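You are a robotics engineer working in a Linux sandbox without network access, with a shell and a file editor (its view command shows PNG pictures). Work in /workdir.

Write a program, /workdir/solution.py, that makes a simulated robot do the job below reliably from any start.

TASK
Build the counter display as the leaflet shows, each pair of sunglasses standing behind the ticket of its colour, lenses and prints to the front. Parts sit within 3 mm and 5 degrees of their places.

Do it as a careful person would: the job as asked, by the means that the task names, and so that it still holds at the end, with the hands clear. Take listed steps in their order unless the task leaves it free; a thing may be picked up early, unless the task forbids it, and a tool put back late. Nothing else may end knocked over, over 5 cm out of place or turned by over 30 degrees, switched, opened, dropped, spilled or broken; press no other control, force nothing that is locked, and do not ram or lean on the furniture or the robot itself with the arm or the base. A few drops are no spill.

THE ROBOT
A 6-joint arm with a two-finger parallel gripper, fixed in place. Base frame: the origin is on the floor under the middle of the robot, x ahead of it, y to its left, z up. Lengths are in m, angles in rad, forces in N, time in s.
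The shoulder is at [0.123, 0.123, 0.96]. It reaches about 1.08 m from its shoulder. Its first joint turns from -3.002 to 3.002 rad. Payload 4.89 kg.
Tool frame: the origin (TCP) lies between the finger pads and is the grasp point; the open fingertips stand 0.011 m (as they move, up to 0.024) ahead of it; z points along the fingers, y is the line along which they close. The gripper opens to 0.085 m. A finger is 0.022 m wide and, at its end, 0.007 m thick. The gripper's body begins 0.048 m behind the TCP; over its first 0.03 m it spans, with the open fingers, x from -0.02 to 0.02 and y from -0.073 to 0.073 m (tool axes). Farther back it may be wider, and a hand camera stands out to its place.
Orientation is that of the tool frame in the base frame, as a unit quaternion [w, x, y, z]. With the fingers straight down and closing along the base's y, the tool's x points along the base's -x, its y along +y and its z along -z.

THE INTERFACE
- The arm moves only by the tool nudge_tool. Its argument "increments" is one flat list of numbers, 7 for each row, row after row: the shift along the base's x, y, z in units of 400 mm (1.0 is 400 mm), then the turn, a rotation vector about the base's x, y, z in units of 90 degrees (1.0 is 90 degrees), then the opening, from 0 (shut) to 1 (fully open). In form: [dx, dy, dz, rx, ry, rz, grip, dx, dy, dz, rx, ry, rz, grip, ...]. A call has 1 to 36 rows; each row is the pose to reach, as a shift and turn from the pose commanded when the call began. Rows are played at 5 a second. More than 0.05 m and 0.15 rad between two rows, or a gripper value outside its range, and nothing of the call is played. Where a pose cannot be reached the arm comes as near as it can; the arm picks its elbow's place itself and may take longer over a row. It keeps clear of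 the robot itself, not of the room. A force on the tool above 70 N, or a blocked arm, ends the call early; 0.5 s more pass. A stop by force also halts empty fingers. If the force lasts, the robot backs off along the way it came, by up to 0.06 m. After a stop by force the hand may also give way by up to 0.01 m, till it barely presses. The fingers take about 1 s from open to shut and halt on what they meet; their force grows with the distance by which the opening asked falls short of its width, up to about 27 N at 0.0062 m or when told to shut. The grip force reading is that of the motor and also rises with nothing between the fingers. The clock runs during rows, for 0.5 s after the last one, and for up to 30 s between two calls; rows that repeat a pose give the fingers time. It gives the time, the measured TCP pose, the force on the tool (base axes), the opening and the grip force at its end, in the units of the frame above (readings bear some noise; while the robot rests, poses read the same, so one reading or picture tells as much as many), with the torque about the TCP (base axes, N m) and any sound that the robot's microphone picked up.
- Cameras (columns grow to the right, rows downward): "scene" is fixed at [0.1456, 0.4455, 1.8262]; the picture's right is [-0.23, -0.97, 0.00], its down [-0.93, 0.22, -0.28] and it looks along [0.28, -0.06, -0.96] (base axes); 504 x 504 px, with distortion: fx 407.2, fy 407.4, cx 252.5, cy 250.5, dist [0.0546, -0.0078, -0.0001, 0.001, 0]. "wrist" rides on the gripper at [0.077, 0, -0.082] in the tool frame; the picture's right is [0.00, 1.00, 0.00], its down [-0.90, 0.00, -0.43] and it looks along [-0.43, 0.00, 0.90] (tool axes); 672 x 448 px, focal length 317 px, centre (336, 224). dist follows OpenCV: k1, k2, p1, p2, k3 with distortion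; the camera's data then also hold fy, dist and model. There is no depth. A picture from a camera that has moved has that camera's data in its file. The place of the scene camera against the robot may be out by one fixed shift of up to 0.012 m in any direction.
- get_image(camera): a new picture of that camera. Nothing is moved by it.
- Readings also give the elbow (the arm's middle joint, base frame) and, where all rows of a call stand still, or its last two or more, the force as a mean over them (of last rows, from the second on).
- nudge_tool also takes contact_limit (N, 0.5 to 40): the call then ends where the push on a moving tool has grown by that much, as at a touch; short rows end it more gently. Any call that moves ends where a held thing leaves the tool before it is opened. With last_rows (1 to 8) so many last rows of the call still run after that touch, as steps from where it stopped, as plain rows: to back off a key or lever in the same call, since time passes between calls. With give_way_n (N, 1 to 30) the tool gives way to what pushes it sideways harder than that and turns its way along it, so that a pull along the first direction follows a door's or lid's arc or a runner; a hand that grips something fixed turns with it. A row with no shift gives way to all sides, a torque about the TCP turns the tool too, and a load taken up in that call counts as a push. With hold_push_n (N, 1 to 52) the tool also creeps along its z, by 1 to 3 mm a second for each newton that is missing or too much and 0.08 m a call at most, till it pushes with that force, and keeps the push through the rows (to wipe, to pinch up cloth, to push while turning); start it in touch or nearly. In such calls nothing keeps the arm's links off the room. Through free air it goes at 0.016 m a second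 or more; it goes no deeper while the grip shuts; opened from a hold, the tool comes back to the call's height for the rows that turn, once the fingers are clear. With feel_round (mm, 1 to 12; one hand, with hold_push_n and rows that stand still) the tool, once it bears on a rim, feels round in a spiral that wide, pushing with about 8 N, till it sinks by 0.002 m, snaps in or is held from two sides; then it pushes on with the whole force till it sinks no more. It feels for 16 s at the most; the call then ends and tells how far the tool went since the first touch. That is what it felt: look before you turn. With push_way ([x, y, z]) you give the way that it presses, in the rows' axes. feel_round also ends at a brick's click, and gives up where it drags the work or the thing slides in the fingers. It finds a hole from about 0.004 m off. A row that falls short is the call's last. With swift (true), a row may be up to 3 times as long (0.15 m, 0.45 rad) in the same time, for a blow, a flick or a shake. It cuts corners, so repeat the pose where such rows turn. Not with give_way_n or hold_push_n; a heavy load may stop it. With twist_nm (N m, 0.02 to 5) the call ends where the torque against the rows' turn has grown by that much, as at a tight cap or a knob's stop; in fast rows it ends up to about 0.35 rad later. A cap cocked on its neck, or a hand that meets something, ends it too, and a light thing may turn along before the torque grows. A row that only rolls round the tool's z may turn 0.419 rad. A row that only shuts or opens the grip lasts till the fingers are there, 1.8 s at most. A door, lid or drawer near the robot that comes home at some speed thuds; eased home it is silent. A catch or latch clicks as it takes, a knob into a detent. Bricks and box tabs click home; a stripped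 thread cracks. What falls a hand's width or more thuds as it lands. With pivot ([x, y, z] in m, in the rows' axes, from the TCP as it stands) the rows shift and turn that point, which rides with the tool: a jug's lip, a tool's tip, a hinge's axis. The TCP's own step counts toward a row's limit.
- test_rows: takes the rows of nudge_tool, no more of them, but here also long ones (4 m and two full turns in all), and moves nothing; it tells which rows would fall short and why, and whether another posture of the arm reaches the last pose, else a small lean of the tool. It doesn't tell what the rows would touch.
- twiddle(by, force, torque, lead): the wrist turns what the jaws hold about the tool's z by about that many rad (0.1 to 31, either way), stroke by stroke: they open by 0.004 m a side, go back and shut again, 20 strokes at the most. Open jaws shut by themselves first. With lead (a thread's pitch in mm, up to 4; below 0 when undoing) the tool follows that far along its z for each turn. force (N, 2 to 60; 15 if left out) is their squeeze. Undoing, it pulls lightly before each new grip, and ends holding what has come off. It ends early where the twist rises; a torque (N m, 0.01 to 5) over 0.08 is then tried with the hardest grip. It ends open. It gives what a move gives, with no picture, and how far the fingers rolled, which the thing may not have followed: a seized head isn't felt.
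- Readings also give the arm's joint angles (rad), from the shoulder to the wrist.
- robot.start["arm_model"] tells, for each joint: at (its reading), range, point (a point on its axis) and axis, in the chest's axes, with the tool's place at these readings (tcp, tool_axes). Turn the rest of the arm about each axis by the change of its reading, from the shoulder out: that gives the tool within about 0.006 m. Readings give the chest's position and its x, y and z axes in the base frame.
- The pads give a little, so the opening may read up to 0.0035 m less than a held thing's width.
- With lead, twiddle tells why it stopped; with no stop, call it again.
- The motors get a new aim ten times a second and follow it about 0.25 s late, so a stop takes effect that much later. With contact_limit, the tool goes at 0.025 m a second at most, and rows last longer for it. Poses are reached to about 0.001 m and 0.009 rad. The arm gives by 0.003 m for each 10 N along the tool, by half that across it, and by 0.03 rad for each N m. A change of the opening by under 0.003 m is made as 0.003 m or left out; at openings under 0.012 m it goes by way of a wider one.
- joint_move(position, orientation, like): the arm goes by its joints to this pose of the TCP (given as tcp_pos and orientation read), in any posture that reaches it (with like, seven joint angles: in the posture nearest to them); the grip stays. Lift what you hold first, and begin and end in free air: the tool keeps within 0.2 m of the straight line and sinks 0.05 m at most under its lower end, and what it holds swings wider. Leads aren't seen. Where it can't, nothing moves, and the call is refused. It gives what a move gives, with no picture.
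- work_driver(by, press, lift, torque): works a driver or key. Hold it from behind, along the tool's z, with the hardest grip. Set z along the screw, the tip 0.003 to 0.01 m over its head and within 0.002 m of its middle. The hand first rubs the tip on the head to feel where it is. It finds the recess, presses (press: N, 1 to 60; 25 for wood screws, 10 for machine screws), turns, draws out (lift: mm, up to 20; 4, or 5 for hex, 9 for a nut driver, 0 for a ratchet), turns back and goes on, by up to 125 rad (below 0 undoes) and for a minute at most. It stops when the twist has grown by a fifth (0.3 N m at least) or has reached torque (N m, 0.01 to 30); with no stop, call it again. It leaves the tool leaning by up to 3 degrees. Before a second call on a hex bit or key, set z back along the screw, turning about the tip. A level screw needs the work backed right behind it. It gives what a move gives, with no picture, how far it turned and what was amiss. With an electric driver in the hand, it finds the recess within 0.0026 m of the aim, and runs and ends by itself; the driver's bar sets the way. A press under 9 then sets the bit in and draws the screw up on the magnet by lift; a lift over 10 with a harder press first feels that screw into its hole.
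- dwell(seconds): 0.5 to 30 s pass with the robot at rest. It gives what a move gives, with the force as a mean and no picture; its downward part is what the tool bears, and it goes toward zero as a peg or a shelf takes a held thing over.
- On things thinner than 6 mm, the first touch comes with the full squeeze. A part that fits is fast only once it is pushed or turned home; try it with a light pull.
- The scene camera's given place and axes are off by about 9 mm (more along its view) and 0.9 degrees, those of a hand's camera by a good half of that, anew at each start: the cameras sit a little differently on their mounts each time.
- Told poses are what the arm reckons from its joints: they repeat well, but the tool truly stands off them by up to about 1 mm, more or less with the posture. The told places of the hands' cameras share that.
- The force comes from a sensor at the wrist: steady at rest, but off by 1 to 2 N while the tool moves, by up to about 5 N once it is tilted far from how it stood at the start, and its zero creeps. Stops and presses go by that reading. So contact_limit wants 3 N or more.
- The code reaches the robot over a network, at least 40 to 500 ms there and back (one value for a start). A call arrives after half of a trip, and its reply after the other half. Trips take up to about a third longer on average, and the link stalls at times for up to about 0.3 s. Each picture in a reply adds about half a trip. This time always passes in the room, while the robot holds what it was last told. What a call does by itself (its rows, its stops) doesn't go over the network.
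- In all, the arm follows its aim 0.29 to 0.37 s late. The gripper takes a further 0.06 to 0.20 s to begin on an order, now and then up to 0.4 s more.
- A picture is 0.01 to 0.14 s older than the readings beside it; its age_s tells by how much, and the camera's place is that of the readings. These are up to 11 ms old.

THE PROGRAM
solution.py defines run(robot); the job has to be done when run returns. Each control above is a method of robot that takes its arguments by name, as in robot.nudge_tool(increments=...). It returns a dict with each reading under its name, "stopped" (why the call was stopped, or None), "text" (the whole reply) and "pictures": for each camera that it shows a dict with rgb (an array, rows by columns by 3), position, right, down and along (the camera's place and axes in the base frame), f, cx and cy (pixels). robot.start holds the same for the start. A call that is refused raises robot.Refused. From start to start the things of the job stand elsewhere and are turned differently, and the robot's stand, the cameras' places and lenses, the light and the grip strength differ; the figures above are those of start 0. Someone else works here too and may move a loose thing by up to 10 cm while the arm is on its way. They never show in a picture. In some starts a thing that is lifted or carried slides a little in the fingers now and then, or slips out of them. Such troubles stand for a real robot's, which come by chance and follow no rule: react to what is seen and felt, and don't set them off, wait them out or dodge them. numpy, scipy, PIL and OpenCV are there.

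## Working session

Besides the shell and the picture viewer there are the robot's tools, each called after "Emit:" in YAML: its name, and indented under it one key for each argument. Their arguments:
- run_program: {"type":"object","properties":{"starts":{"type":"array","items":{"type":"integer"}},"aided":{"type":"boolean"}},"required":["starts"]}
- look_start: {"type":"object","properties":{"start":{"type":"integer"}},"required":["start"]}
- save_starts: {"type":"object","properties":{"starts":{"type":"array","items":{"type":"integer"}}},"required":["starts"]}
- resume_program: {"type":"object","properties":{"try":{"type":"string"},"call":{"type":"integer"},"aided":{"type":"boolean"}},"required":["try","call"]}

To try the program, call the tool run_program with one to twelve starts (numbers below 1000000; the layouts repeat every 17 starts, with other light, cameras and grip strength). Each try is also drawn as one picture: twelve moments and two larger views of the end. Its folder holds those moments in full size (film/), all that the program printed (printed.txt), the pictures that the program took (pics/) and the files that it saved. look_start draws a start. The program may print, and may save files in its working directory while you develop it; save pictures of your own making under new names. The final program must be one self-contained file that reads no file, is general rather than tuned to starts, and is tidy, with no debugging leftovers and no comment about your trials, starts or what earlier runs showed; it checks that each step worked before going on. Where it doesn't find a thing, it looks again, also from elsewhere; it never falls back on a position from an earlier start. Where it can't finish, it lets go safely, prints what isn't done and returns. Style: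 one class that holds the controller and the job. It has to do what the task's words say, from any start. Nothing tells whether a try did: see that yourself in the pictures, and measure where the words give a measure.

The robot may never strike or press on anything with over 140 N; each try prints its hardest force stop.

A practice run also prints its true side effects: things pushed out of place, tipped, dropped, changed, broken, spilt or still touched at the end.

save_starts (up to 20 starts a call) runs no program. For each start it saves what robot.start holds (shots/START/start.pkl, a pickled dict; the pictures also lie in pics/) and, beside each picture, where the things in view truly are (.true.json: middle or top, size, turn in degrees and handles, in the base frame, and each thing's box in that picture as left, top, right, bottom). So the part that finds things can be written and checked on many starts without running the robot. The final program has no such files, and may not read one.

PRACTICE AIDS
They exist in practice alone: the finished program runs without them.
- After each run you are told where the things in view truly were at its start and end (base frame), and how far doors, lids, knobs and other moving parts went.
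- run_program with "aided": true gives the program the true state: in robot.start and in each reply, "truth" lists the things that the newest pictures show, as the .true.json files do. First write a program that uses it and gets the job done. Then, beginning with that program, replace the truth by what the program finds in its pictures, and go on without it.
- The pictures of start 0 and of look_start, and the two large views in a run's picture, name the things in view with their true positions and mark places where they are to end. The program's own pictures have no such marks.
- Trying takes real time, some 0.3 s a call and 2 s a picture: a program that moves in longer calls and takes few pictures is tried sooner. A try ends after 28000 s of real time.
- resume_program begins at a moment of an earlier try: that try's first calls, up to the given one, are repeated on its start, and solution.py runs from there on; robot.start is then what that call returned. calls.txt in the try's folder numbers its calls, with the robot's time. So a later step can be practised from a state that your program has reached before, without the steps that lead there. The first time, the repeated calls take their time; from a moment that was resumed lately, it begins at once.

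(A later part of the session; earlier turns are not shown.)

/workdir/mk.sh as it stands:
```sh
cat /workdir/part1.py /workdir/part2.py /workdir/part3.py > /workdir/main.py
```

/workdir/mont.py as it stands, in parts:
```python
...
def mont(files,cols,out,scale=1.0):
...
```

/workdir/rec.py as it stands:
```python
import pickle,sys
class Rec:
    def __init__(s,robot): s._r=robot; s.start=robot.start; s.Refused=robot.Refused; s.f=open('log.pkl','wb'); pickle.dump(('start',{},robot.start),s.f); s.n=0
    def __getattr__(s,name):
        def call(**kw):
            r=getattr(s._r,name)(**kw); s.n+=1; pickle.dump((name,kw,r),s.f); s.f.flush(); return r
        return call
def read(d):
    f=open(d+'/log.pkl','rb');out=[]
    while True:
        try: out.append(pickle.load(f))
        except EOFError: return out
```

```bash
cd /workdir && cat mont.py | head -30; ls runs/048_start109/pics | grep png | sed -n 20,64p | tr '\n' ' '; cat wrapper.py | head -80
```

```text
import sys,cv2,numpy as np
def mont(files,cols,out,scale=1.0):
    ims=[cv2.imread(f) if isinstance(f,str) else f for f in files]
    ims=[cv2.resize(i,None,fx=scale,fy=scale,interpolation=cv2.INTER_CUBIC if scale>1 else cv2.INTER_AREA) for i in ims]
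    h=max(i.shape[0] for i in ims);w=max(i.shape[1] for i in ims)
    rows=(len(ims)+cols-1)//cols
    M=np.zeros((rows*h,cols*w,3),np.uint8)
    for k,i in enumerate(ims):
        M[k//cols*h:k//cols*h+i.shape[0],k%cols*w:k%cols*w+i.shape[1]]=i
    cv2.imwrite(out,M)
if __name__=='__main__':
    mont(sys.argv[4:],int(sys.argv[2]),sys.argv[1],float(sys.argv[3]))
049_wrist.png 055_wrist.png 057_wrist.png 060_wrist.png 062_wrist.png 072_wrist.png 075_wrist.png 077_wrist.png 080_wrist.png 085_wrist.png 087_wrist.png 091_wrist.png 093_wrist.png 103_wrist.png 105_wrist.png 107_wrist.png 110_wrist.png 114_wrist.png 117_wrist.png 120_wrist.png 123_wrist.png 133_wrist.png 135_wrist.png 139_wrist.png 141_wrist.png 143_wrist.png 146_wrist.png 148_wrist.png 150_wrist.png 152_wrist.png 155_wrist.png 157_wrist.png 159_wrist.png 161_wrist.png 163_wrist.png 166_wrist.png 168_wrist.png 170_wrist.png 172_wrist.png 181_wrist.png 183_wrist.png 186_wrist.png 188_wrist.png 190_wrist.png 192_wrist.png import sys,os; sys.path.insert(0,'/workdir')
import main,dbg,stage
from main import *
from rec import Rec
def run(robot):
    robot=Rec(robot); dbg.DBG.start(robot)
    job=eval(open('/workdir/resume.txt').read()) if os.path.exists('/workdir/resume.txt') else {}
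    if isinstance(job,list):
        here=np.array(robot.start['tcp_pos'])*1000
        job=min(job,key=lambda j:np.linalg.norm(dbg.load('/workdir/runs/'+j['state']+'.pkl')['tool'][:3,3]-here))
    if 'state' in job:
        c=main.DisplayBuilder.__new__(main.DisplayBuilder)
        vars(c).update(dbg.load('/workdir/runs/'+job['state']+'.pkl'));c.robot=robot
        for t in c.things: vars(t).setdefault('origin',t.T)
        vars(c.arm).setdefault('rest',[0.9,-0.095,0.0,2.03,1.93,1.571,0.9]);vars(c.arm).setdefault('fold',np.array([-2.62,3.094]))
        for s in c.seats: vars(s).update(tries=0,trouble=None if s.part else 'not reached')
        if not hasattr(c.bench,'edge'):
            top=raised(c.bench.T,c.table-c.bench.T[2,3]);c.bench.T=top;c.bench.edge=top@pose(0,c.bench.low[1]-20+job['edge'][0],0,job['edge'][1]*DEG);c.fixtures[0]=solids(c.bench.edge,EDGE.boxes)
        if len(c.fixtures)==2:
            (A,a),leaf=c.fixtures;c.fixtures=[(A[:1],a[:1]),(A[1:],a[1:]),leaf]
        c.take_reading(robot.dwell(seconds=0.5))
    else: c=main.DisplayBuilder(robot)
    if 'drop' in job: stage.install(c,robot,job['drop'],job.get('seed',0)+int(abs(c.arm.root[2]*1000+c.tool[0,3]*100))%1000)
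    if 'do' in job: exec(job['do'])
    if 'seats' in job:
        if not c.seats: c.take_stock();DBG.state(c)
        for i in job['seats']:
            seat=c.seats[i]
            for _ in range(8):
                if seat.part: break
                try: c.fill(seat)
                except Setback as s:
                    DBG('SETBACK',s)
                    if c.held: c.put_away()
        DBG.state(c)
    else: c.build()
```

```bash
cd /workdir && P=runs/048_start109/pics; python3 mont.py v/a.png 4 0.55 $(for n in 107 110 114 117 120 123 133 135 139 141 143 146 148 150 152 155 157 159 161 163; do echo $P/${n}_wrist.png; done) && echo ok
```

```text
ok
```

View /workdir/v/a.png

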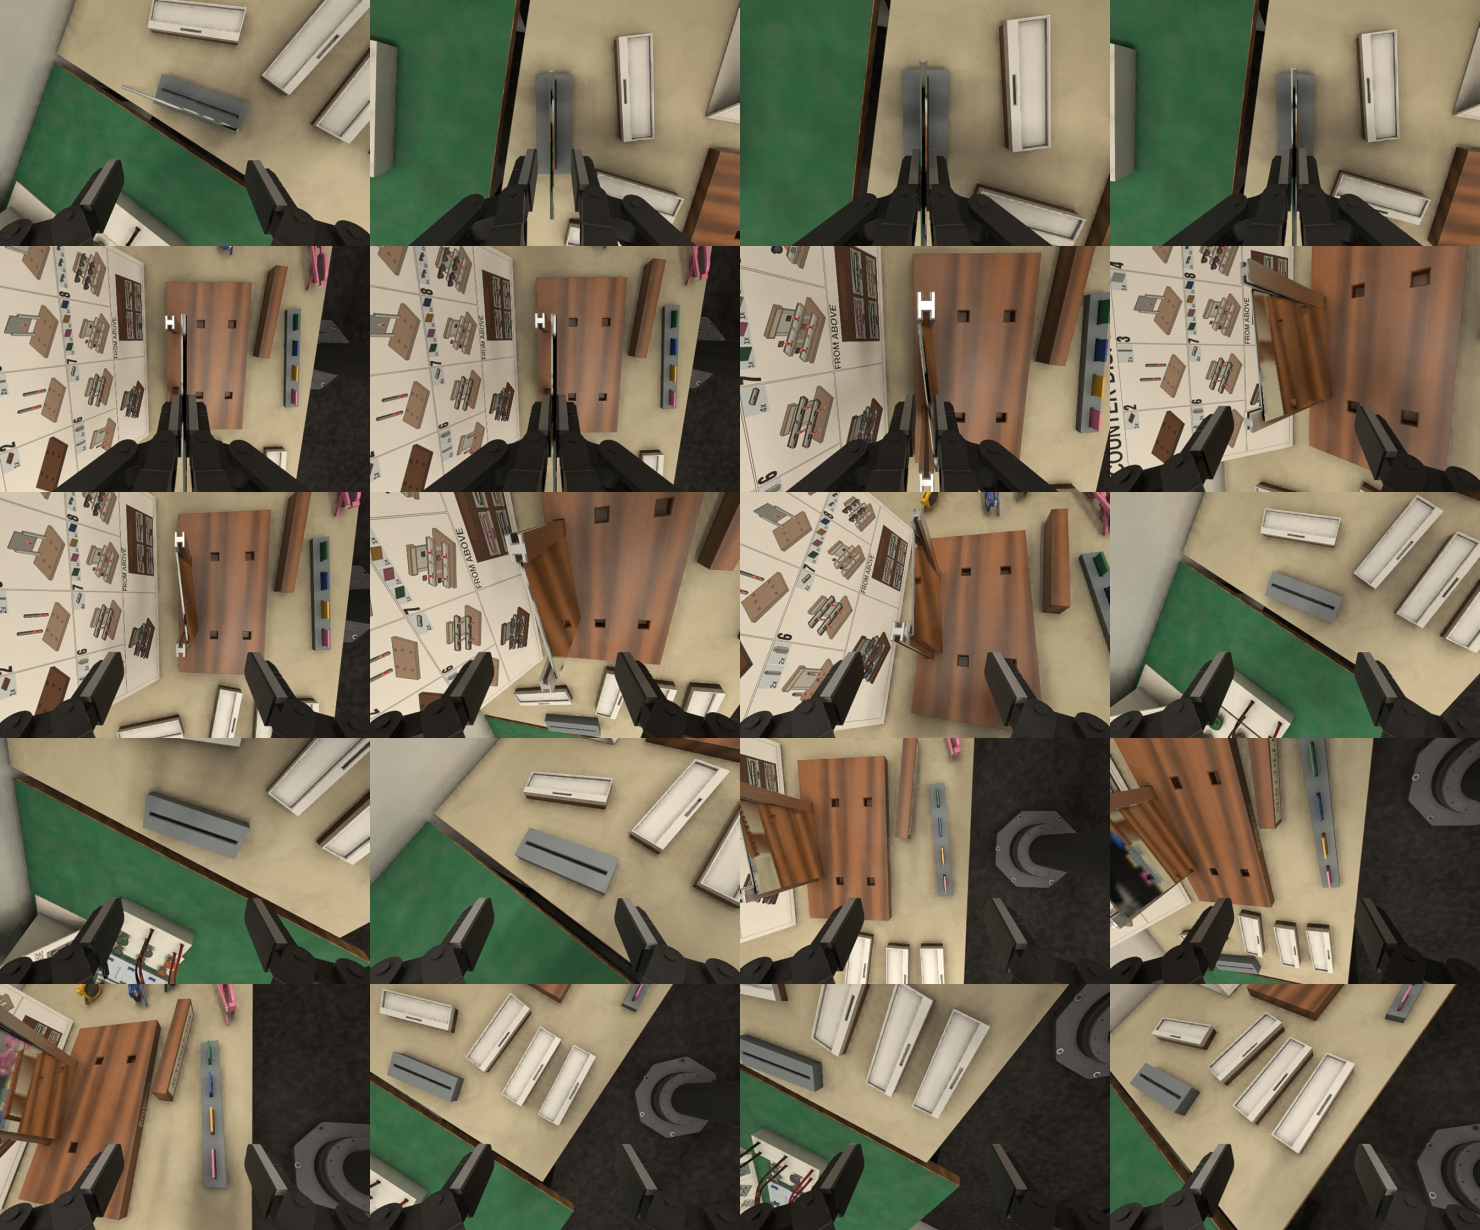

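```bash
cd /workdir && P=runs/048_start109/pics; python3 mont.py v/a.png 2 1.15 $(for n in 123 133 135 139 141 143; do echo $P/${n}_wrist.png; done) && echo ok
```

```text
ok
```

View /workdir/v/a.png

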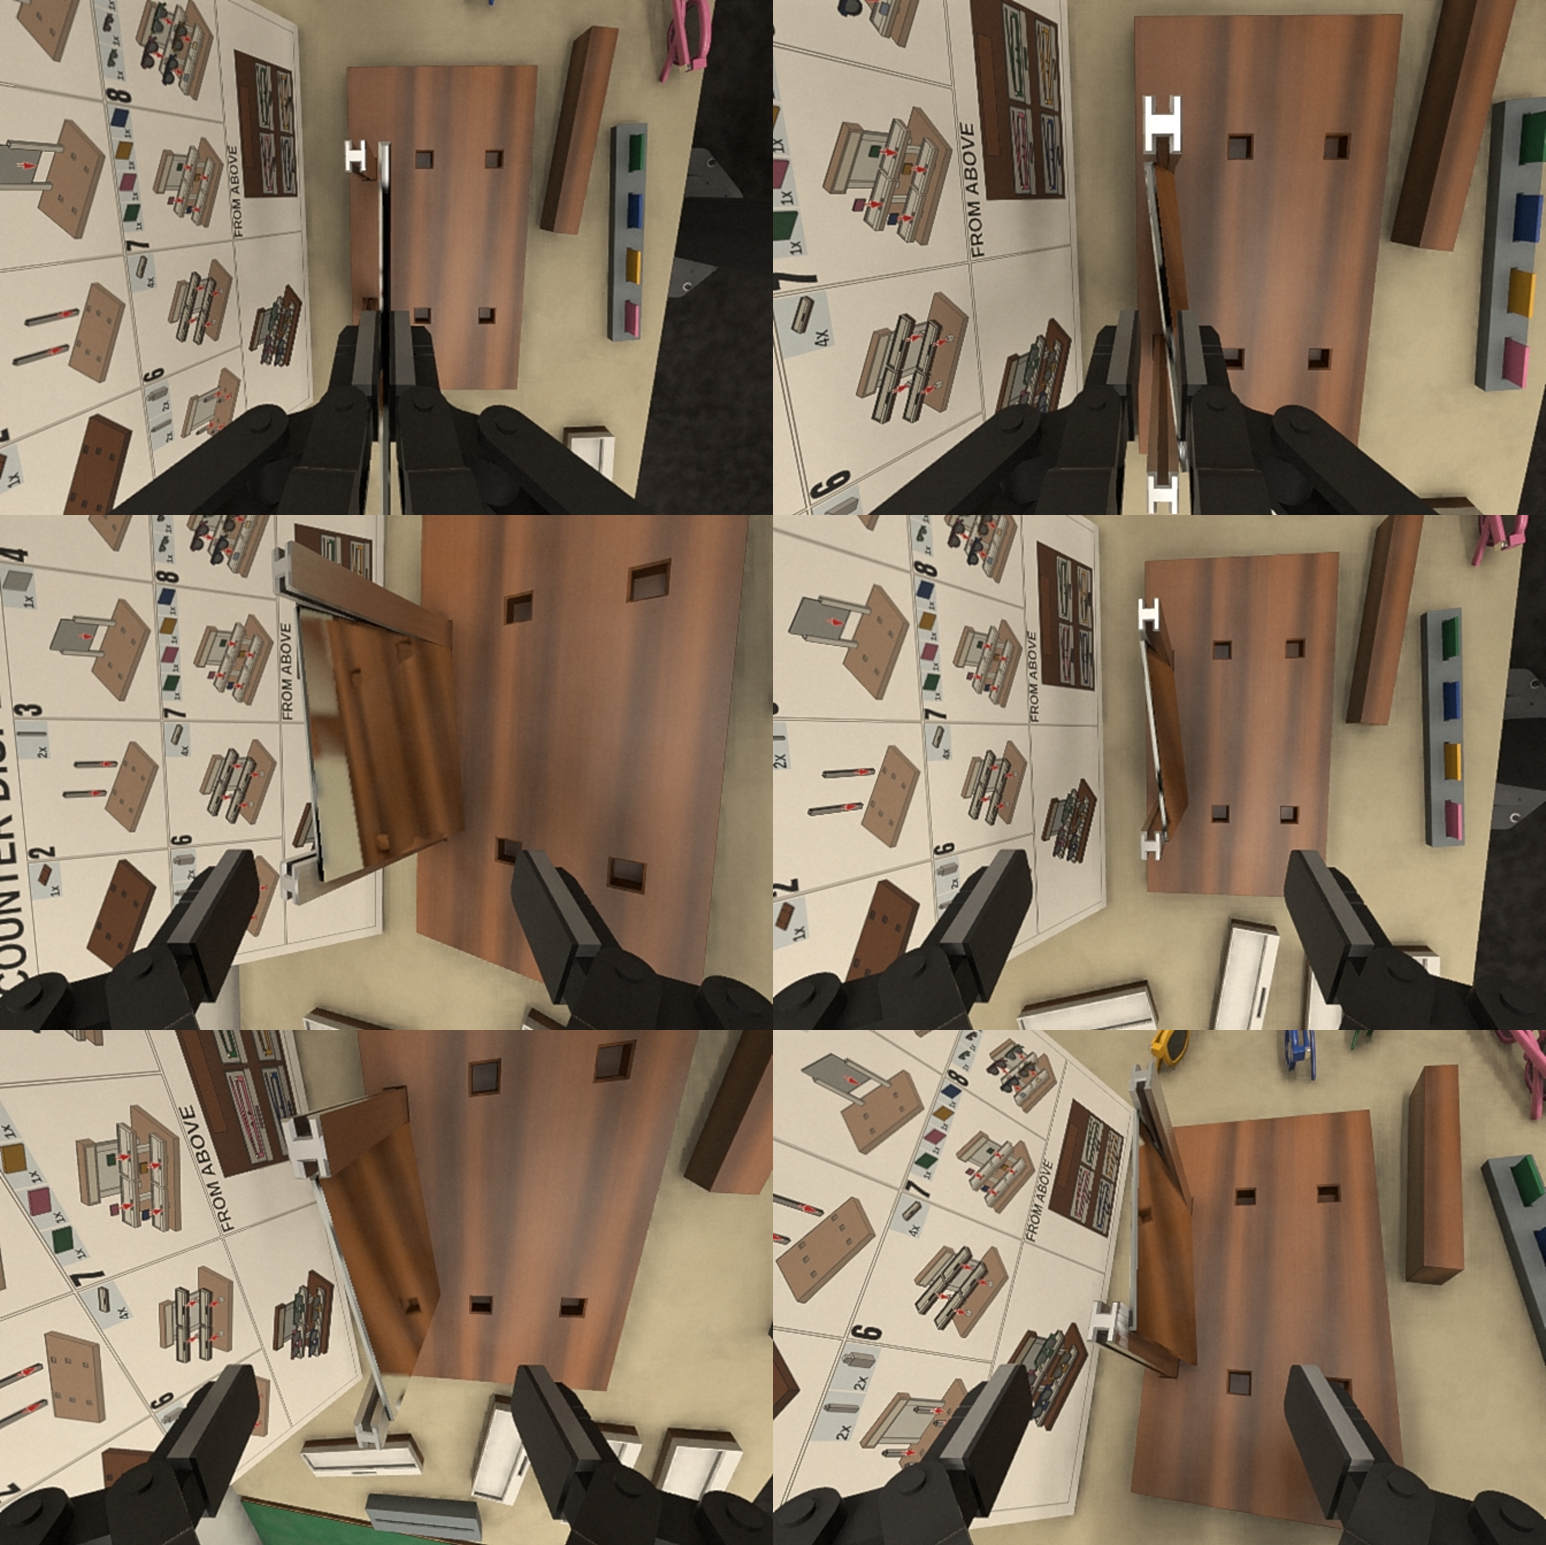

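```bash
cd /workdir && sed -n 108,136p runs/048_start109/calls.txt | tr '\n' ';'; cp solution.py safe_048.py; cat > probe.py <<'EOF'
def run(robot):
    r=robot.start
    print(r['text'][:700])
    p=robot.get_image(camera='wrist')
    for q in (r,p):
        tr=q.get('truth') or [];tr=tr['things'] if isinstance(tr,dict) else tr
        for t in tr:
            if any(k in t['name'] for k in('mirror','upright','display base')): print(t)
EOF
cp probe.py solution.py; ls runs/048_start109/pics | grep -E "^1[0-3]" | tr '\n' ' '
```

```text
108 220.2 s get_image;109 222.4 s nudge_tool;110 222.5 s get_image;111 224.2 s nudge_tool;112 226.4 s nudge_tool;113 226.5 s get_image;114 228.5 s nudge_tool;115 228.6 s get_image;116 231.2 s nudge_tool;117 231.3 s get_image;118 236.1 s nudge_tool;119 236.2 s get_image;120 238.2 s nudge_tool;121 238.4 s get_image;122 241.0 s nudge_tool;123 241.1 s get_image;124 247.0 s nudge_tool;125 247.1 s get_image;126 249.1 s nudge_tool;127 249.2 s get_image;128 251.8 s nudge_tool;129 251.9 s get_image;130 256.4 s nudge_tool;131 256.4 s get_image;132 258.5 s nudge_tool;133 258.6 s get_image;134 261.2 s nudge_tool;135 261.3 s get_image;136 265.8 s nudge_tool;103_wrist.json 103_wrist.png 105_wrist.json 105_wrist.png 107_wrist.json 107_wrist.png 110_wrist.json 110_wrist.png 114_wrist.json 114_wrist.png 117_wrist.json 117_wrist.png 120_wrist.json 120_wrist.png 123_wrist.json 123_wrist.png 133_wrist.json 133_wrist.png 135_wrist.json 135_wrist.png 139_wrist.json 139_wrist.png 
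```

Emit:
resume_program:
  try: "048_start109"
  call: 102
  aided: true

```text
start 109: the program ran to its end; ended at 204 s after 1 calls; force stops 0; side effects: show mirror is still touched; picture: runs/049_start109/film.png
truly, at the start (base frame, m): display base middle [0.565, 0.52, 0.751], turned -44.0 degrees; short post middle [0.708, 0.115, 0.763], turned -164.0 degrees; display cradle middle [0.203, 0.6, 0.751], turned -41.0 degrees; blue ticket middle [0.444, 0.348, 0.757], turned -39.0 degrees; blue sunglasses middle [0.765, 0.285, 0.764], turned 142.0 degrees; short post middle [0.655, 0.119, 0.763], turned -134.0 degrees; display cradle middle [0.258, 0.663, 0.751], turned -45.0 degrees; yellow ticket middle [0.397, 0.386, 0.757], turned -39.0 degrees; yellow sunglasses middle [0.872, 0.357, 0.764], turned -71.0 degrees; tall post middle [0.862, 0.13, 0.794], turned -50.0 degrees; display cradle middle [0.343, 0.716, 0.751], turned -52.0 degrees; pink ticket middle [0.35, 0.423, 0.757], turned -39.0 degrees; pink sunglasses middle [0.582, 0.2, 0.764], turned -33.0 degrees; tall post middle [0.9, 0.163, 0.794], turned -50.0 degrees; display cradle middle [0.437, 0.878, 0.751], turned -118.0 degrees; green ticket middle [0.491, 0.311, 0.757], turned -39.0 degrees
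truly, at the end (base frame, m): display base middle [0.565, 0.52, 0.751], turned -44.0 degrees; short post middle [0.708, 0.115, 0.763], turned -164.0 degrees; display cradle middle [0.203, 0.6, 0.751], turned -41.0 degrees; blue ticket middle [0.444, 0.348, 0.757], turned -39.0 degrees; blue sunglasses middle [0.765, 0.285, 0.764], turned 142.0 degrees; short post middle [0.655, 0.119, 0.763], turned -134.0 degrees; display cradle middle [0.258, 0.663, 0.751], turned -45.0 degrees; yellow ticket middle [0.397, 0.386, 0.757], turned -39.0 degrees; yellow sunglasses middle [0.872, 0.357, 0.764], turned -71.0 degrees; tall post middle [0.862, 0.13, 0.794], turned -50.0 degrees; display cradle middle [0.343, 0.716, 0.751], turned -52.0 degrees; pink ticket middle [0.35, 0.423, 0.757], turned -39.0 degrees; pink sunglasses middle [0.582, 0.2, 0.764], turned -33.0 degrees; tall post middle [0.9, 0.163, 0.794], turned -50.0 degrees; display cradle middle [0.437, 0.878, 0.751], turned -118.0 degrees; green ticket middle [0.491, 0.311, 0.757], turned -39.0 degrees
time_s: 203.7
tcp_pos: [0.6132, 0.5775, 1.0458]
orientation: [0.05, 0.919, -0.368, 0.129]
ft_force: [0.3, -0.9, -0.1]
mean force: [0.42, -0.8, -0.21]
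torque: [0.1, 0.17, 0.02]
finger_gap: 0.004
gripper_force: 27.5
joint angles: [0.723, 0.778, 0.0, 0.757, 1.564, 1.848, -1.662]
elbow: [0.28, 0.2028, 1.262]
joints allow a turn about the tool's z of: [4.712, -1.396]
chest position: [-0.0002, 0.0001, 0.96]
chest axes: [[1.0, 0.0, 0.0], [0.0, 1.0, 0.0], [0.0, 0.0, 1.0]]
{'name': 'display base', 'centre': [0.565, 0.52, 0.751], 'size': [0.35, 0.19, 0.022], 'yaw': -44.0, 'tilt': 0, 'foot_top_z': [0.74, 0.762]}
{'name': 'display base', 'centre': [0.565, 0.52, 0.751], 'size': [0.35, 0.19, 0.022], 'yaw': -44.0, 'tilt': 0, 'foot_top_z': [0.74, 0.762]}
```

Emit:
resume_program:
  try: "048_start109"
  call: 103
  aided: true

```text
start 109: the program ran to its end; ended at 212 s after 1 calls; force stops 0; side effects: show mirror is still touched; picture: runs/050_start109/film.png
truly, at the start (base frame, m): display base middle [0.565, 0.52, 0.751], turned -44.0 degrees; short post middle [0.708, 0.115, 0.763], turned -164.0 degrees; display cradle middle [0.203, 0.6, 0.751], turned -41.0 degrees; blue ticket middle [0.444, 0.348, 0.757], turned -39.0 degrees; blue sunglasses middle [0.765, 0.285, 0.764], turned 142.0 degrees; short post middle [0.655, 0.119, 0.763], turned -134.0 degrees; display cradle middle [0.258, 0.663, 0.751], turned -45.0 degrees; yellow ticket middle [0.397, 0.386, 0.757], turned -39.0 degrees; yellow sunglasses middle [0.872, 0.357, 0.764], turned -71.0 degrees; tall post middle [0.862, 0.13, 0.794], turned -50.0 degrees; display cradle middle [0.343, 0.716, 0.751], turned -52.0 degrees; pink ticket middle [0.35, 0.423, 0.757], turned -39.0 degrees; pink sunglasses middle [0.582, 0.2, 0.764], turned -33.0 degrees; tall post middle [0.9, 0.163, 0.794], turned -50.0 degrees; display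 cradle middle [0.437, 0.878, 0.751], turned -118.0 degrees; green ticket middle [0.491, 0.311, 0.757], turned -39.0 degrees
truly, at the end (base frame, m): display base middle [0.565, 0.52, 0.751], turned -44.0 degrees; short post middle [0.708, 0.115, 0.763], turned -164.0 degrees; display cradle middle [0.203, 0.6, 0.751], turned -41.0 degrees; blue ticket middle [0.444, 0.348, 0.757], turned -39.0 degrees; blue sunglasses middle [0.765, 0.285, 0.764], turned 142.0 degrees; short post middle [0.655, 0.119, 0.763], turned -134.0 degrees; display cradle middle [0.258, 0.663, 0.751], turned -45.0 degrees; yellow ticket middle [0.397, 0.386, 0.757], turned -39.0 degrees; yellow sunglasses middle [0.872, 0.357, 0.764], turned -71.0 degrees; tall post middle [0.862, 0.13, 0.794], turned -50.0 degrees; display cradle middle [0.343, 0.716, 0.751], turned -52.0 degrees; pink ticket middle [0.35, 0.423, 0.757], turned -39.0 degrees; pink sunglasses middle [0.582, 0.2, 0.764], turned -33.0 degrees; tall post middle [0.9, 0.163, 0.794], turned -50.0 degrees; display cradle middle [0.437, 0.878, 0.751], turned -118.0 degrees; green ticket middle [0.491, 0.311, 0.757], turned -39.0 degrees
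time_s: 211.5
tcp_pos: [0.6129, 0.5776, 0.957]
orientation: [0.05, 0.92, -0.367, 0.128]
ft_force: [-1.7, -1.2, -1.3]
torque: [0.05, 0.08, 0.12]
finger_gap: 0.004
gripper_force: 27.5
joint angles: [0.723, 0.799, 0.0, 0.948, 1.775, 1.847, -1.663]
elbow: [0.2841, 0.207, 1.256]
joints allow a turn about the tool's z of: [4.712, -1.396]
chest position: [-0.0002, 0.0001, 0.96]
chest axes: [[1.0, 0.0, 0.0], [0.0, 1.0, 0.0], [0.0, 0.0, 1.0]]
stopped in row 36: the force on the tool changed by as much as was asked; the commanded pose now lies on the row's line, as far along as the tool got
{'name': 'display base', 'centre': [0.565, 0.52, 0.751], 'size': [0.35, 0.19, 0.022], 'yaw': -44.0, 'tilt': 0, 'foot_top_z': [0.74, 0.762]}
{'name': 'display base', 'centre': [0.565, 0.52, 0.751], 'size': [0.35, 0.19, 0.022], 'yaw': -44.0, 'tilt': 0, 'foot_top_z': [0.74, 0.762]}
```

```bash
cd /workdir && ls runs/049_start109/pics runs/050_start109/pics; python3 - <<'EOF'
import cv2,glob,numpy as np
from mont import mont
fs=[sorted(glob.glob(f'runs/{r}_start109/pics/*wrist.png'))[-1] for r in('049','050')]
ims=[cv2.imread('runs/048_start109/pics/123_wrist.png')]+[cv2.imread(f) for f in fs]
mont([i[60:448,260:410] for i in ims],3,'v/a.png',3.0)
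EOF
```

```text
runs/049_start109/pics:
128_wrist.json
128_wrist.png

runs/050_start109/pics:
130_wrist.json
130_wrist.png
```

View /workdir/v/a.png

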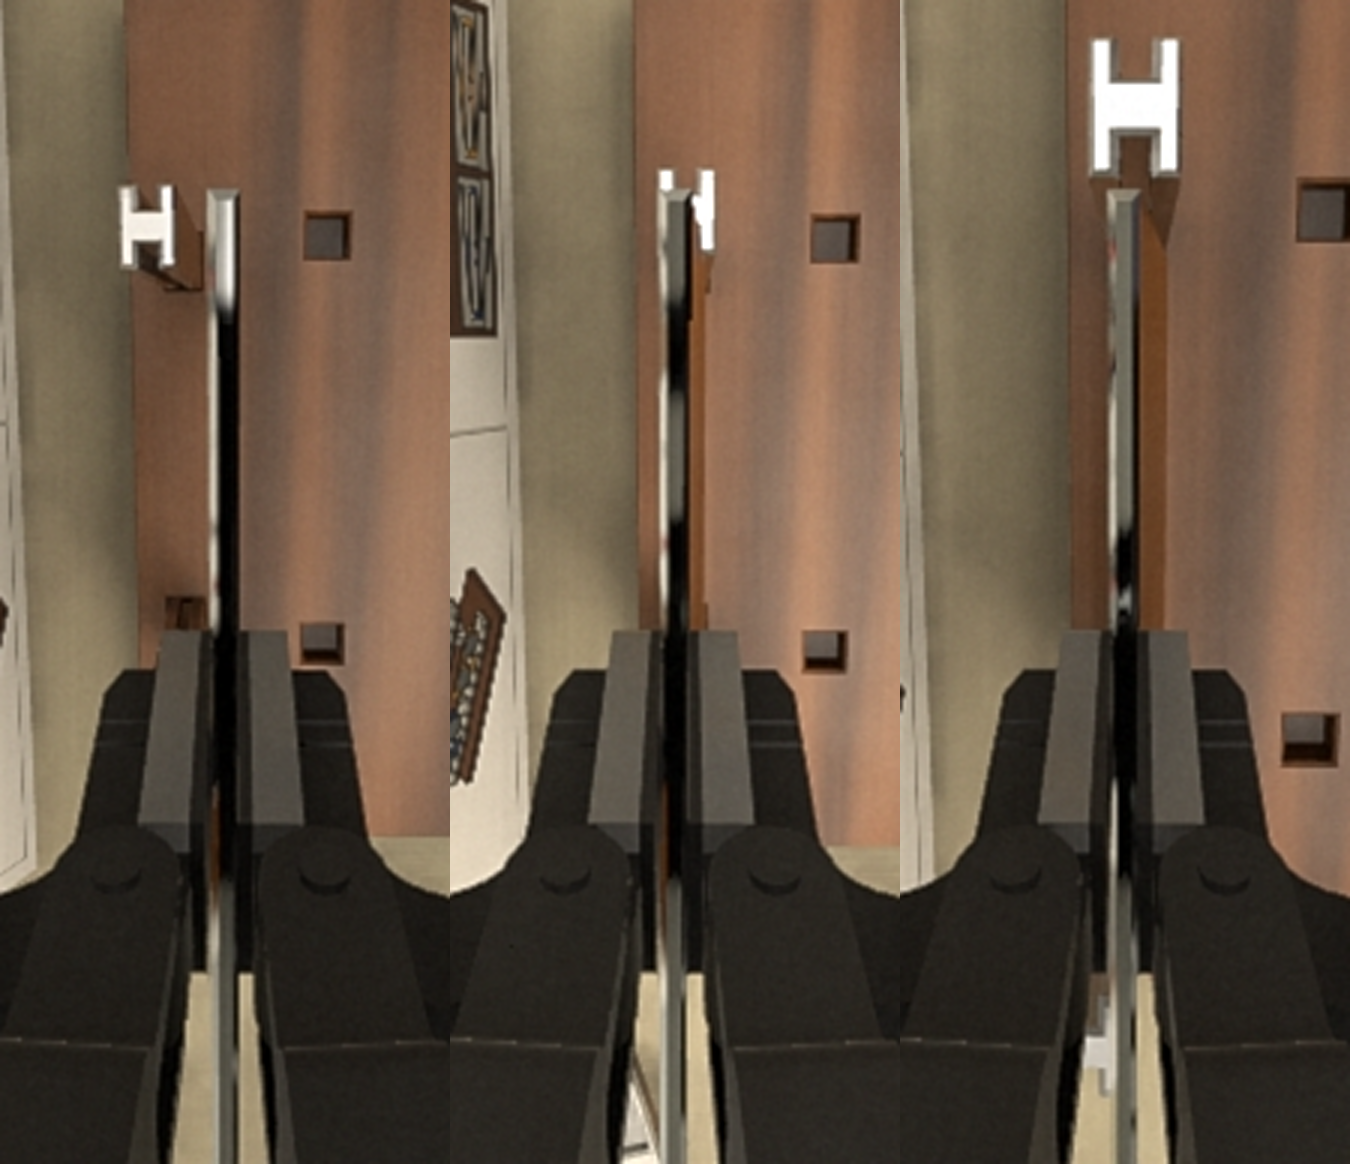

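```bash
cd /workdir && sh mk.sh; cp wrapper.py solution.py; echo "{'seats':[0,1,2]}" > resume.txt; grep -n "DBG" part3.py | head -60
```

```text
81:        DBG("plan", order, tint - tint.mean(0))
100:            DBG("rack", part.form.name, seen.good, wanted and vacant)
160:        DBG("stock", [(t.form.name, t.colour, (inv(bench) @ t.T)[:2, 3].round()) for t in self.things])
170:        DBG("edge", seen.good)
224:                    DBG("moved?", form.name, thing.colour, seen.good, seen.count, match.good, apart(match.T, thing.T))
340:            DBG("NOTE recover", *[(seen.good, seen.worth, seen.count, seen.place[0] and seen.place[0].form.name, seen.off, seen.T[2, :3].round(1)) for seen in fits[:3]])
466:        DBG("pregrasp", seen.good, seen.count, (inv(part.T) @ seen.T)[:3, 3], np.degrees(rotvec(inv(part.T) @ seen.T)))
475:        DBG("grasp", grasp.cost, grasp.G[:3, 3], np.degrees(np.arccos(-grasp.G[2, 2])), grasp.opening)
483:            DBG("gripped", self.gap, grasp.width, self.force, (inv(T) @ self.tool)[:3, 3])
502:        DBG("anchor", seen.good, seen.count, (inv(self.tool @ self.grip) @ seen.T)[:3, 3], np.degrees(seen.x[4]))
570:            DBG("held", form.name, "J" * jolted, *[(t.worth, t.good, t.change[:3], np.degrees(t.change[4])) for t in (seen, moved)[:1 + (moved.worth > seen.worth + 0.03)]], "SLID" * int(slid))
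573:        DBG.fit(self, form, seen, [view], ())
607:        DBG("base", seen.good, seen.count, (inv(self.base.T) @ seen.T)[:3, 3], np.degrees(seen.x[5]))
620:            DBG("carrier", part.form.name, seen.good, seen.count, (inv(self.base.T @ below.at) @ seen.T)[:3, 3], np.degrees(rotvec(inv(self.base.T @ below.at) @ seen.T)))
651:                DBG("insert", offset, self.tool[2, 3] - home[2, 3], self.force, (inv(goal) @ self.tool @ self.grip)[:3, 3])
660:                DBG("push on", left, (inv(goal) @ self.tool @ self.grip)[:2, 3])
662:            DBG("insert", offset, self.tool[2, 3] - home[2, 3], self.force, (inv(goal) @ self.tool @ self.grip)[:3, 3])
679:        DBG("rested", self.force, (inv(goal) @ self.tool @ self.grip)[:3, 3])
754:        DBG("placed", part.form.name, seen.count, show(seen), show(free))
850:        DBG("NOTE stand up", cost, goal[2, :3], (inv(self.bench.T) @ goal)[:2, 3], hold.G[:3, 2:].T)
870:        DBG("draw", plan.shift, np.degrees(np.arccos(-plan.way[0, 2, 2])))
879:        DBG("drawn", self.force, (inv(way[-1]) @ self.tool)[:3, 3])
927:            DBG("spare", spare)
962:        DBG("NOTE costs", np.array(costs))
968:        DBG("=====", seat.form.name, seat.colour, seat.at[:3, 3])
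969:        DBG.state(self)
1006:            DBG("NOTE askew")
1021:            if seat.trouble: DBG("NOTE final", seat.form.name, seat.colour, seat.at[:2, 3])
1044:                DBG("SETBACK", setback)
1054:                DBG.state(self)
1060:                    DBG.state(self)
```

Emit:
run_program:
  starts: [109]
  aided: true

```text
start 109: the program ran to its end; ended at 216 s after 106 calls; force stops 0; side effects: none; picture: runs/051_start109/film.png
truly, at the start (base frame, m): display base middle [0.565, 0.52, 0.751], turned -44.0 degrees; short post middle [0.708, 0.115, 0.763], turned -164.0 degrees; display cradle middle [0.203, 0.6, 0.751], turned -41.0 degrees; blue ticket middle [0.444, 0.348, 0.757], turned -39.0 degrees; blue sunglasses middle [0.765, 0.285, 0.764], turned 142.0 degrees; short post middle [0.655, 0.119, 0.763], turned -134.0 degrees; display cradle middle [0.258, 0.663, 0.751], turned -45.0 degrees; yellow ticket middle [0.397, 0.386, 0.757], turned -39.0 degrees; yellow sunglasses middle [0.872, 0.357, 0.764], turned -71.0 degrees; tall post middle [0.862, 0.13, 0.794], turned -50.0 degrees; display cradle middle [0.343, 0.716, 0.751], turned -52.0 degrees; pink ticket middle [0.35, 0.423, 0.757], turned -39.0 degrees; pink sunglasses middle [0.582, 0.2, 0.764], turned -33.0 degrees; tall post middle [0.9, 0.163, 0.794], turned -50.0 degrees; display cradle middle [0.437, 0.878, 0.751], turned -118.0 degrees; green ticket middle [0.491, 0.311, 0.757], turned -39.0 degrees
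truly, at the end (base frame, m): display base middle [0.565, 0.52, 0.751], turned -44.0 degrees; short post middle [0.708, 0.115, 0.763], turned -164.0 degrees; display cradle middle [0.203, 0.6, 0.751], turned -41.0 degrees; blue sunglasses middle [0.765, 0.285, 0.764], turned 142.0 degrees; short post middle [0.655, 0.119, 0.763], turned -134.0 degrees; display cradle middle [0.258, 0.663, 0.751], turned -45.0 degrees; yellow sunglasses middle [0.872, 0.357, 0.764], turned -71.0 degrees; tall post middle [0.862, 0.13, 0.794], turned -50.0 degrees; display cradle middle [0.343, 0.716, 0.751], turned -52.0 degrees; pink sunglasses middle [0.582, 0.2, 0.764], turned -33.0 degrees; tall post middle [0.9, 0.163, 0.794], turned -50.0 degrees; display cradle middle [0.437, 0.878, 0.751], turned -118.0 degrees; green ticket middle [0.491, 0.311, 0.757], turned -39.0 degrees; green sunglasses middle [0.734, 0.203, 0.764], turned -61.0 degrees; grooved upright middle [0.562, 0.626, 0.829], turned -44.0 degrees; grooved upright middle [0.671, 0.522, 0.829], turned -44.0 degrees
```

```bash
cd /workdir && sed -n '/===== mirror/,$p' runs/051_start109/dbg.txt | cut -c1-260; echo; grep -h -A22 "===== mirror" runs/04[47]_start*/dbg.txt | grep -E "push on| insert|carrier upright|held mirror" | cut -c1-130 | awk '/held/{h=$0;next}{if(h)print h;h="";print}' | head -120
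```

```text
#79 ===== mirror None [0.00 74.0 22.0]
#79 travel None 0 27.9 [60.0 59.8]
#81 grasp 4.14 [-3.68 0.00 130.8] 16.0 25.0
#81 travel None 0 19.4 [58.9 38.8]
#83 pregrasp 0.63 227 [-0.57 0.71 -0.01] [0.31 -0.01 -0.55]
#86 gripped 4.00 3.00 [0.80 -1.30 0.60] [-0.27 0.56 -0.40]
#87 anchor 0.75 176 [-0.48 0.78 -0.00] 0.00
#90 travel 30 0 1.50 [37.4 15.8]
#94 base 0.67 424 [0.28 0.05 0.80] 0.08
#94 carrier upright 0.00 0 [-0.04 0.72 0.20] [0.12 -0.03 -0.03]
#94 carrier upright 0.52 122 [-0.29 -0.63 -0.05] [-0.16 -0.02 0.39]
#96 align [-0.83 -0.29 0.13]
#97 align [0.27 0.41 0.23]
#98 align [-0.53 -0.09 -0.17]
#99 align [1.07 0.01 0.13]
#101   move stopped in row 22: the force on the tool changed by as much  [-0.63 -0.89 5.83] gap 4.00 F [-0.80 -0.80 0.50] ()
#101 insert [0.00 0.00] -0.17 [-0.80 -0.80 0.50] [0.15 -1.08 -0.17]
#104 travel None 0 14.9 [40.4 38.4]
#106 base 0.84 719 [-0.05 -0.35 -0.72] -0.10
#106 placed mirror 497 (0.84 0.65 [1.57 1.44 0.06] [0.34 -0.14 -0.23]) (0.84 0.65 [1.57 1.44 0.06] [0.34 -0.14 -0.23])

#108 carrier upright 0.55 118 [-0.67 1.82 0.28] [0.07 -0.03 -0.23]
#108 carrier upright 0.43 14 [-1.27 -0.15 0.30] [0.03 -0.09 0.05]
#113 insert (0 0) 0.78 [0.40 -0.50 0.90] [-0.15 0.38 0.78]
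#97 carrier upright 0.00 0 [0.28 -0.15 -0.07] [0.04 -0.07 -0.23]
#97 carrier upright 0.78 188 [-0.31 -0.17 0.35] [0.01 -0.05 -0.47]
#104 insert (0 0) -0.32 [-0.10 0.00 1.20] [0.56 -0.63 -0.31]
#96 carrier upright 0.63 114 [0.26 0.57 0.37] [-0.01 0.12 -0.67]
#96 carrier upright 0.65 247 [0.79 -0.39 0.42] [-0.22 0.00 0.96]
#103 push on 3.83 [-0.35 0.20]
#104 push on 3.83 [-0.35 -0.08]
#105 insert (0 0) 3.83 [0.20 0.20 0.60] [-0.35 -0.08 3.83]
#97 carrier upright 0.70 339 [0.53 0.00 0.31] [0.01 -0.15 -0.09]
#97 carrier upright 0.81 136 [0.04 0.34 0.35] [-0.05 0.03 0.71]
#103 insert (0 0) 0.63 [-0.50 1.20 0.70] [-0.82 -0.41 0.62]
#101 carrier upright 0.65 310 [0.06 -0.43 0.27] [0.02 0.09 -0.22]
#101 carrier upright 0.00 0 [-0.08 0.52 0.07] [0.03 0.17 -0.16]
#106 insert (0 0) 150.8 [-1.40 2.40 1.10] [0.25 -0.04 150.8]
#114 carrier upright 0.72 306 [-0.27 -0.54 0.27] [0.09 0.22 -0.34]
#114 carrier upright 0.00 0 [-0.08 0.52 0.07] [0.03 0.17 -0.16]
#117 insert (0 0) 150.3 [-0.80 2.90 0.90] [1.31 0.67 150.4]
#99 carrier upright 0.00 0 [0.19 -0.36 0.36] [-0.15 -0.08 0.95]
#99 carrier upright 0.61 110 [-0.62 -0.38 -0.10] [-0.01 -0.03 -0.22]
#103 insert (0 0) -0.85 [-1.10 -0.70 0.80] [-0.35 -0.38 -0.85]
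#96 carrier upright 0.54 114 [-0.45 0.57 -0.21] [-0.13 -0.13 -0.25]
#96 carrier upright 0.65 168 [0.08 -0.14 0.18] [-0.32 -0.05 0.27]
#101 insert (0 0) 0.73 [-1.10 0.20 0.40] [-0.20 0.14 0.73]
#98 carrier upright 0.73 74 [0.16 -0.43 0.32] [-0.04 0.01 -0.20]
#98 carrier upright 0.65 115 [-0.49 -0.98 0.38] [-0.07 0.04 0.05]
#105 insert (0 0) -0.35 [0.90 0.70 1.10] [0.60 -0.15 -0.35]
#97 carrier upright 0.00 0 [-0.19 0.16 0.02] [0.07 0.05 0.19]
#97 carrier upright 0.85 307 [-0.22 -0.26 0.26] [0.14 -0.03 -0.23]
#103 insert (0 0) -0.71 [0.20 0.10 1.10] [0.12 -0.39 -0.70]
#94 carrier upright 0.45 64 [-1.44 -2.52 0.22] [0.10 -0.08 0.03]
#94 carrier upright 0.59 115 [-0.64 -0.09 0.41] [-0.14 -0.10 0.32]
#101 insert (0 0) -0.05 [-0.10 -0.10 0.10] [-0.05 1.13 -0.05]
#93 carrier upright 0.76 340 [-0.43 -0.12 -0.16] [0.37 -0.14 0.45]
#93 carrier upright 0.00 0 [-0.52 -0.31 -0.28] [0.10 0.01 -0.01]
#98 insert [0.00 0.00] -0.41 [-1.10 -0.40 1.50] [0.56 0.00 -0.42]
#97 carrier upright 0.55 118 [0.76 -0.16 0.30] [-0.10 0.09 -0.04]
#97 carrier upright 0.70 71 [1.52 -0.37 0.14] [0.03 -0.11 0.23]
#101 insert [0.00 0.00] -0.29 [-0.40 -0.20 0.70] [0.58 0.32 -0.29]
#123 carrier upright 0.59 115 [1.30 0.49 -0.14] [0.21 -0.13 0.02]
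#123 carrier upright 0.70 53 [-0.79 -0.19 0.60] [0.10 -0.09 -0.20]
#129 insert [0.00 0.00] 0.46 [0.90 1.30 0.50] [0.45 -0.29 0.47]
#105 carrier upright 0.68 120 [1.08 -0.11 0.24] [0.17 0.05 -0.17]
#105 carrier upright 0.92 65 [0.72 -0.11 0.26] [0.15 -0.08 0.40]
#112 insert [0.00 0.00] -0.41 [0.40 1.80 0.50] [-0.88 -0.96 -0.40]
#108 carrier upright 0.00 0 [-0.02 0.30 0.40] [0.11 -0.06 0.02]
#108 carrier upright 0.85 340 [0.33 0.22 0.33] [0.03 -0.04 0.04]
#115 insert [0.00 0.00] -0.42 [2.10 -1.00 0.50] [0.52 -0.68 -0.40]
#101 carrier upright 0.89 303 [0.01 0.06 0.30] [0.11 -0.02 0.15]
#101 carrier upright 0.00 0 [-0.15 0.04 0.39] [-0.04 0.03 0.02]
#105 insert [0.00 0.00] -0.47 [0.20 1.60 2.50] [-0.24 -1.42 -0.47]
#105 carrier upright 0.64 115 [0.03 1.03 0.15] [0.21 0.09 -0.34]
#105 carrier upright 0.54 135 [0.18 0.60 0.19] [0.02 0.00 0.03]
#110 insert [0.00 0.00] 0.33 [-0.30 0.30 1.00] [-0.91 -0.09 0.34]
#100 carrier upright 0.00 0 [-0.40 -0.64 -0.02] [0.25 0.08 -0.19]
#100 carrier upright 0.66 189 [-0.34 0.20 0.46] [0.19 0.08 0.34]
#107 insert [0.00 0.00] -0.14 [0.90 0.00 0.90] [0.88 0.14 -0.14]
#100 carrier upright 0.61 114 [0.76 1.58 -0.36] [0.31 0.17 0.48]
#100 carrier upright 0.21 192 [1.37 -1.73 0.49] [-0.04 -0.04 0.63]
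#107 insert [0.00 0.00] -0.28 [0.10 0.10 0.90] [0.39 0.53 -0.28]
#98 carrier upright 0.59 114 [-0.20 0.70 -0.19] [0.14 -0.11 0.18]
#98 carrier upright 0.65 210 [-0.47 0.44 0.67] [0.11 0.01 0.41]
#102 push on 5.61 [-0.19 0.00]
#103 push on 5.61 [-0.19 0.00]
#104 insert [0.00 0.00] 5.61 [0.50 0.50 0.60] [-0.19 0.00 5.61]
```

```bash
cd /workdir && cat viz.py | head -50; cat dbg.py | head -70; cat runs/049_start109/pics/128_wrist.json | head -c 900; ls runs/051_start109
```

```text
import sys,pickle,glob,numpy as np,cv2
import main,rec
from main import *
from dev import stack
np.set_printoptions(suppress=True,precision=2,linewidth=200)
FORMS={f.name:f for f in vars(main).values() if isinstance(f,Record) and hasattr(f,'P')}
class R: pass
def rundir(s): return s if '/' in str(s) else sorted(glob.glob('runs/*_start%s'%s))[-1]
def load(s,want=None):
    d=rundir(s);L=rec.read(d);r=R();r.start=L[0][2];c=DisplayBuilder(r);V={}
    for n,(name,kw,res) in enumerate(L[1:],1):
        if name=='get_image':
            if want is None or n in want:
                cam=kw['camera'];V[n]=c.make_view(res['pictures'][cam],cam=='wrist');V[n].n=n
        elif 'tcp_pos' in res: c.take_reading(res)
    F=[];f=open(d+'/fits.pkl','rb')
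    try:
        while True: F.append(pickle.load(f))
    except EOFError: pass
    c.eye=F[-1]['eye'];c.table=740.
    try: c.cast=pickle.load(open(d+'/state.pkl','rb'))['cast']
    except Exception: pass
    return c,V,F,L
def overlay(c,v,items,s=2,crop=None):
    im=cv2.resize(np.clip(v.rgb[...,::-1]*min(2,215/np.percentile(v.rgb,97)),0,255).astype(np.uint8),None,fx=s,fy=s,interpolation=cv2.INTER_CUBIC);U=[np.zeros((0,2))]
    for k,(m,T,others) in enumerate(items):
        uv=c.visible(v,m,T,others).uv
        U.append(uv)
        for p in uv: cv2.circle(im,tuple(np.clip(np.round(((p+.5)*s-.5)*16),-99999,99999).astype(int)),12,[(0,0,255),(0,255,0),(255,0,255),(255,255,0)][k%4],-1,cv2.LINE_AA,4)
    U=np.vstack(U)
    if crop is not None and len(U):
        a=(np.maximum(U.min(0)-crop,0)*s).astype(int);b=((U.max(0)+crop)*s).astype(int);im=im[a[1]:b[1],a[0]:b[0]]
    im=np.ascontiguousarray(im[::-1,::-1]);cv2.putText(im,str(v.n),(3,14),0,.5,(0,255,255));return im
def items(F,n,only=None):
    return [(f.get('mouth') or FORMS[f['form']],f['T'],[Record(form=FORMS[a],T=T) for a,T in f['others']]) for f in F if f['n']==n and f['views'][-1]==n and (only is None or only in f['form'])]
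if __name__=='__main__':
    # viz.py start scale percol n n n ...   (n:form crops to that form; n: draws nothing)
    s,per=float(sys.argv[2]),int(sys.argv[3]);specs=[a.split(':') for a in sys.argv[4:]]
    c,V,F,L=load(sys.argv[1],{int(a[0]) for a in specs})
    ims=[overlay(c,V[int(a[0])],items(F,int(a[0]),(a[1] or '-') if len(a)>1 else None),s,25 if len(a)>1 else None) for a in specs]
    stack([ims[i:i+per] for i in range(0,len(ims),per)],'v/a.png')
import numpy as np,pickle,time,io
def forms():
    import main
    return {f.name:f for f in vars(main).values() if isinstance(f,main.Record) and hasattr(f,'P')}
def dump(obj,path):
    F={id(f):n for n,f in forms().items()}
    p=pickle.Pickler(open(path,'wb'));p.persistent_id=lambda o:F.get(id(o));p.dump(obj)
def load(path):
    F=forms();u=pickle.Unpickler(open(path,'rb'));u.persistent_load=lambda n:F[n];return u.load()
class D:
    f=None;robot=None;fits=None;echo=False
    def start(s,robot): s.f=open('dbg.txt','w');s.robot=robot;s.fits=open('fits.pkl','wb');s.t=time.time()
    def fmt(s,x):
        if isinstance(x,np.ndarray): return '['+' '.join(s.fmt(v) for v in x)+']'
        if isinstance(x,(list,tuple)): return '('+' '.join(s.fmt(v) for v in x)+')'
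        if isinstance(x,(float,np.floating)): return ('%.2f'%x if abs(x)<10 else '%.1f'%x)
        return str(x)
    def __call__(s,*a):
        t='#%d '%(s.robot.n if s.robot else 0)+' '.join(s.fmt(x) for x in a)
        if s.f: s.f.write(t+'\n');s.f.flush()
        if s.echo: print(t)
    def move(s,c,goal,options):
        r=c.reading
        snd=[l[:90] for l in r['text'].split('\n') if 'reach' in l or 'sound' in l or 'heard' in l]
        if r['stopped'] or snd: s('  move',str(r['stopped'])[:60],c.tool[:3,3]-goal[:3,3],'gap',c.gap,'F',c.force,snd)
    def view(s,c,v): v.n=s.robot.n if s.robot else 0
    def state(s,c):
        if s.f:
            dump({k:v for k,v in vars(c).items() if k not in('robot','reading')},'state%d.pkl'%s.robot.n);pickle.dump(dict(cast=c.cast),open('state.pkl','wb'))
    def fit(s,c,form,res,views,others):
        if s.fits: pickle.dump(dict(n=s.robot.n,form=form.name,T=res.T,good=res.good,count=res.count,eye=c.eye,views=[v.n for v in views],others=[(o.form.name,o.T) for o in others]),s.fits);s.fits.flush()
DBG=D()
{"position": [0.6501, 0.5423, 1.1454], "right": [-0.691, -0.7228, -0.0029], "down": [-0.713, 0.681, 0.1672], "along": [-0.1189, 0.1177, -0.9859], "f": 317.4, "cx": 336.0, "cy": 224.0, "age_s": 0.025}calls.txt
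dbg.txt
film
film.png
fits.pkl
log.pkl
pics
printed.txt
solution.py
state.pkl
state106.pkl
state35.pkl
state57.pkl
state79.pkl
```

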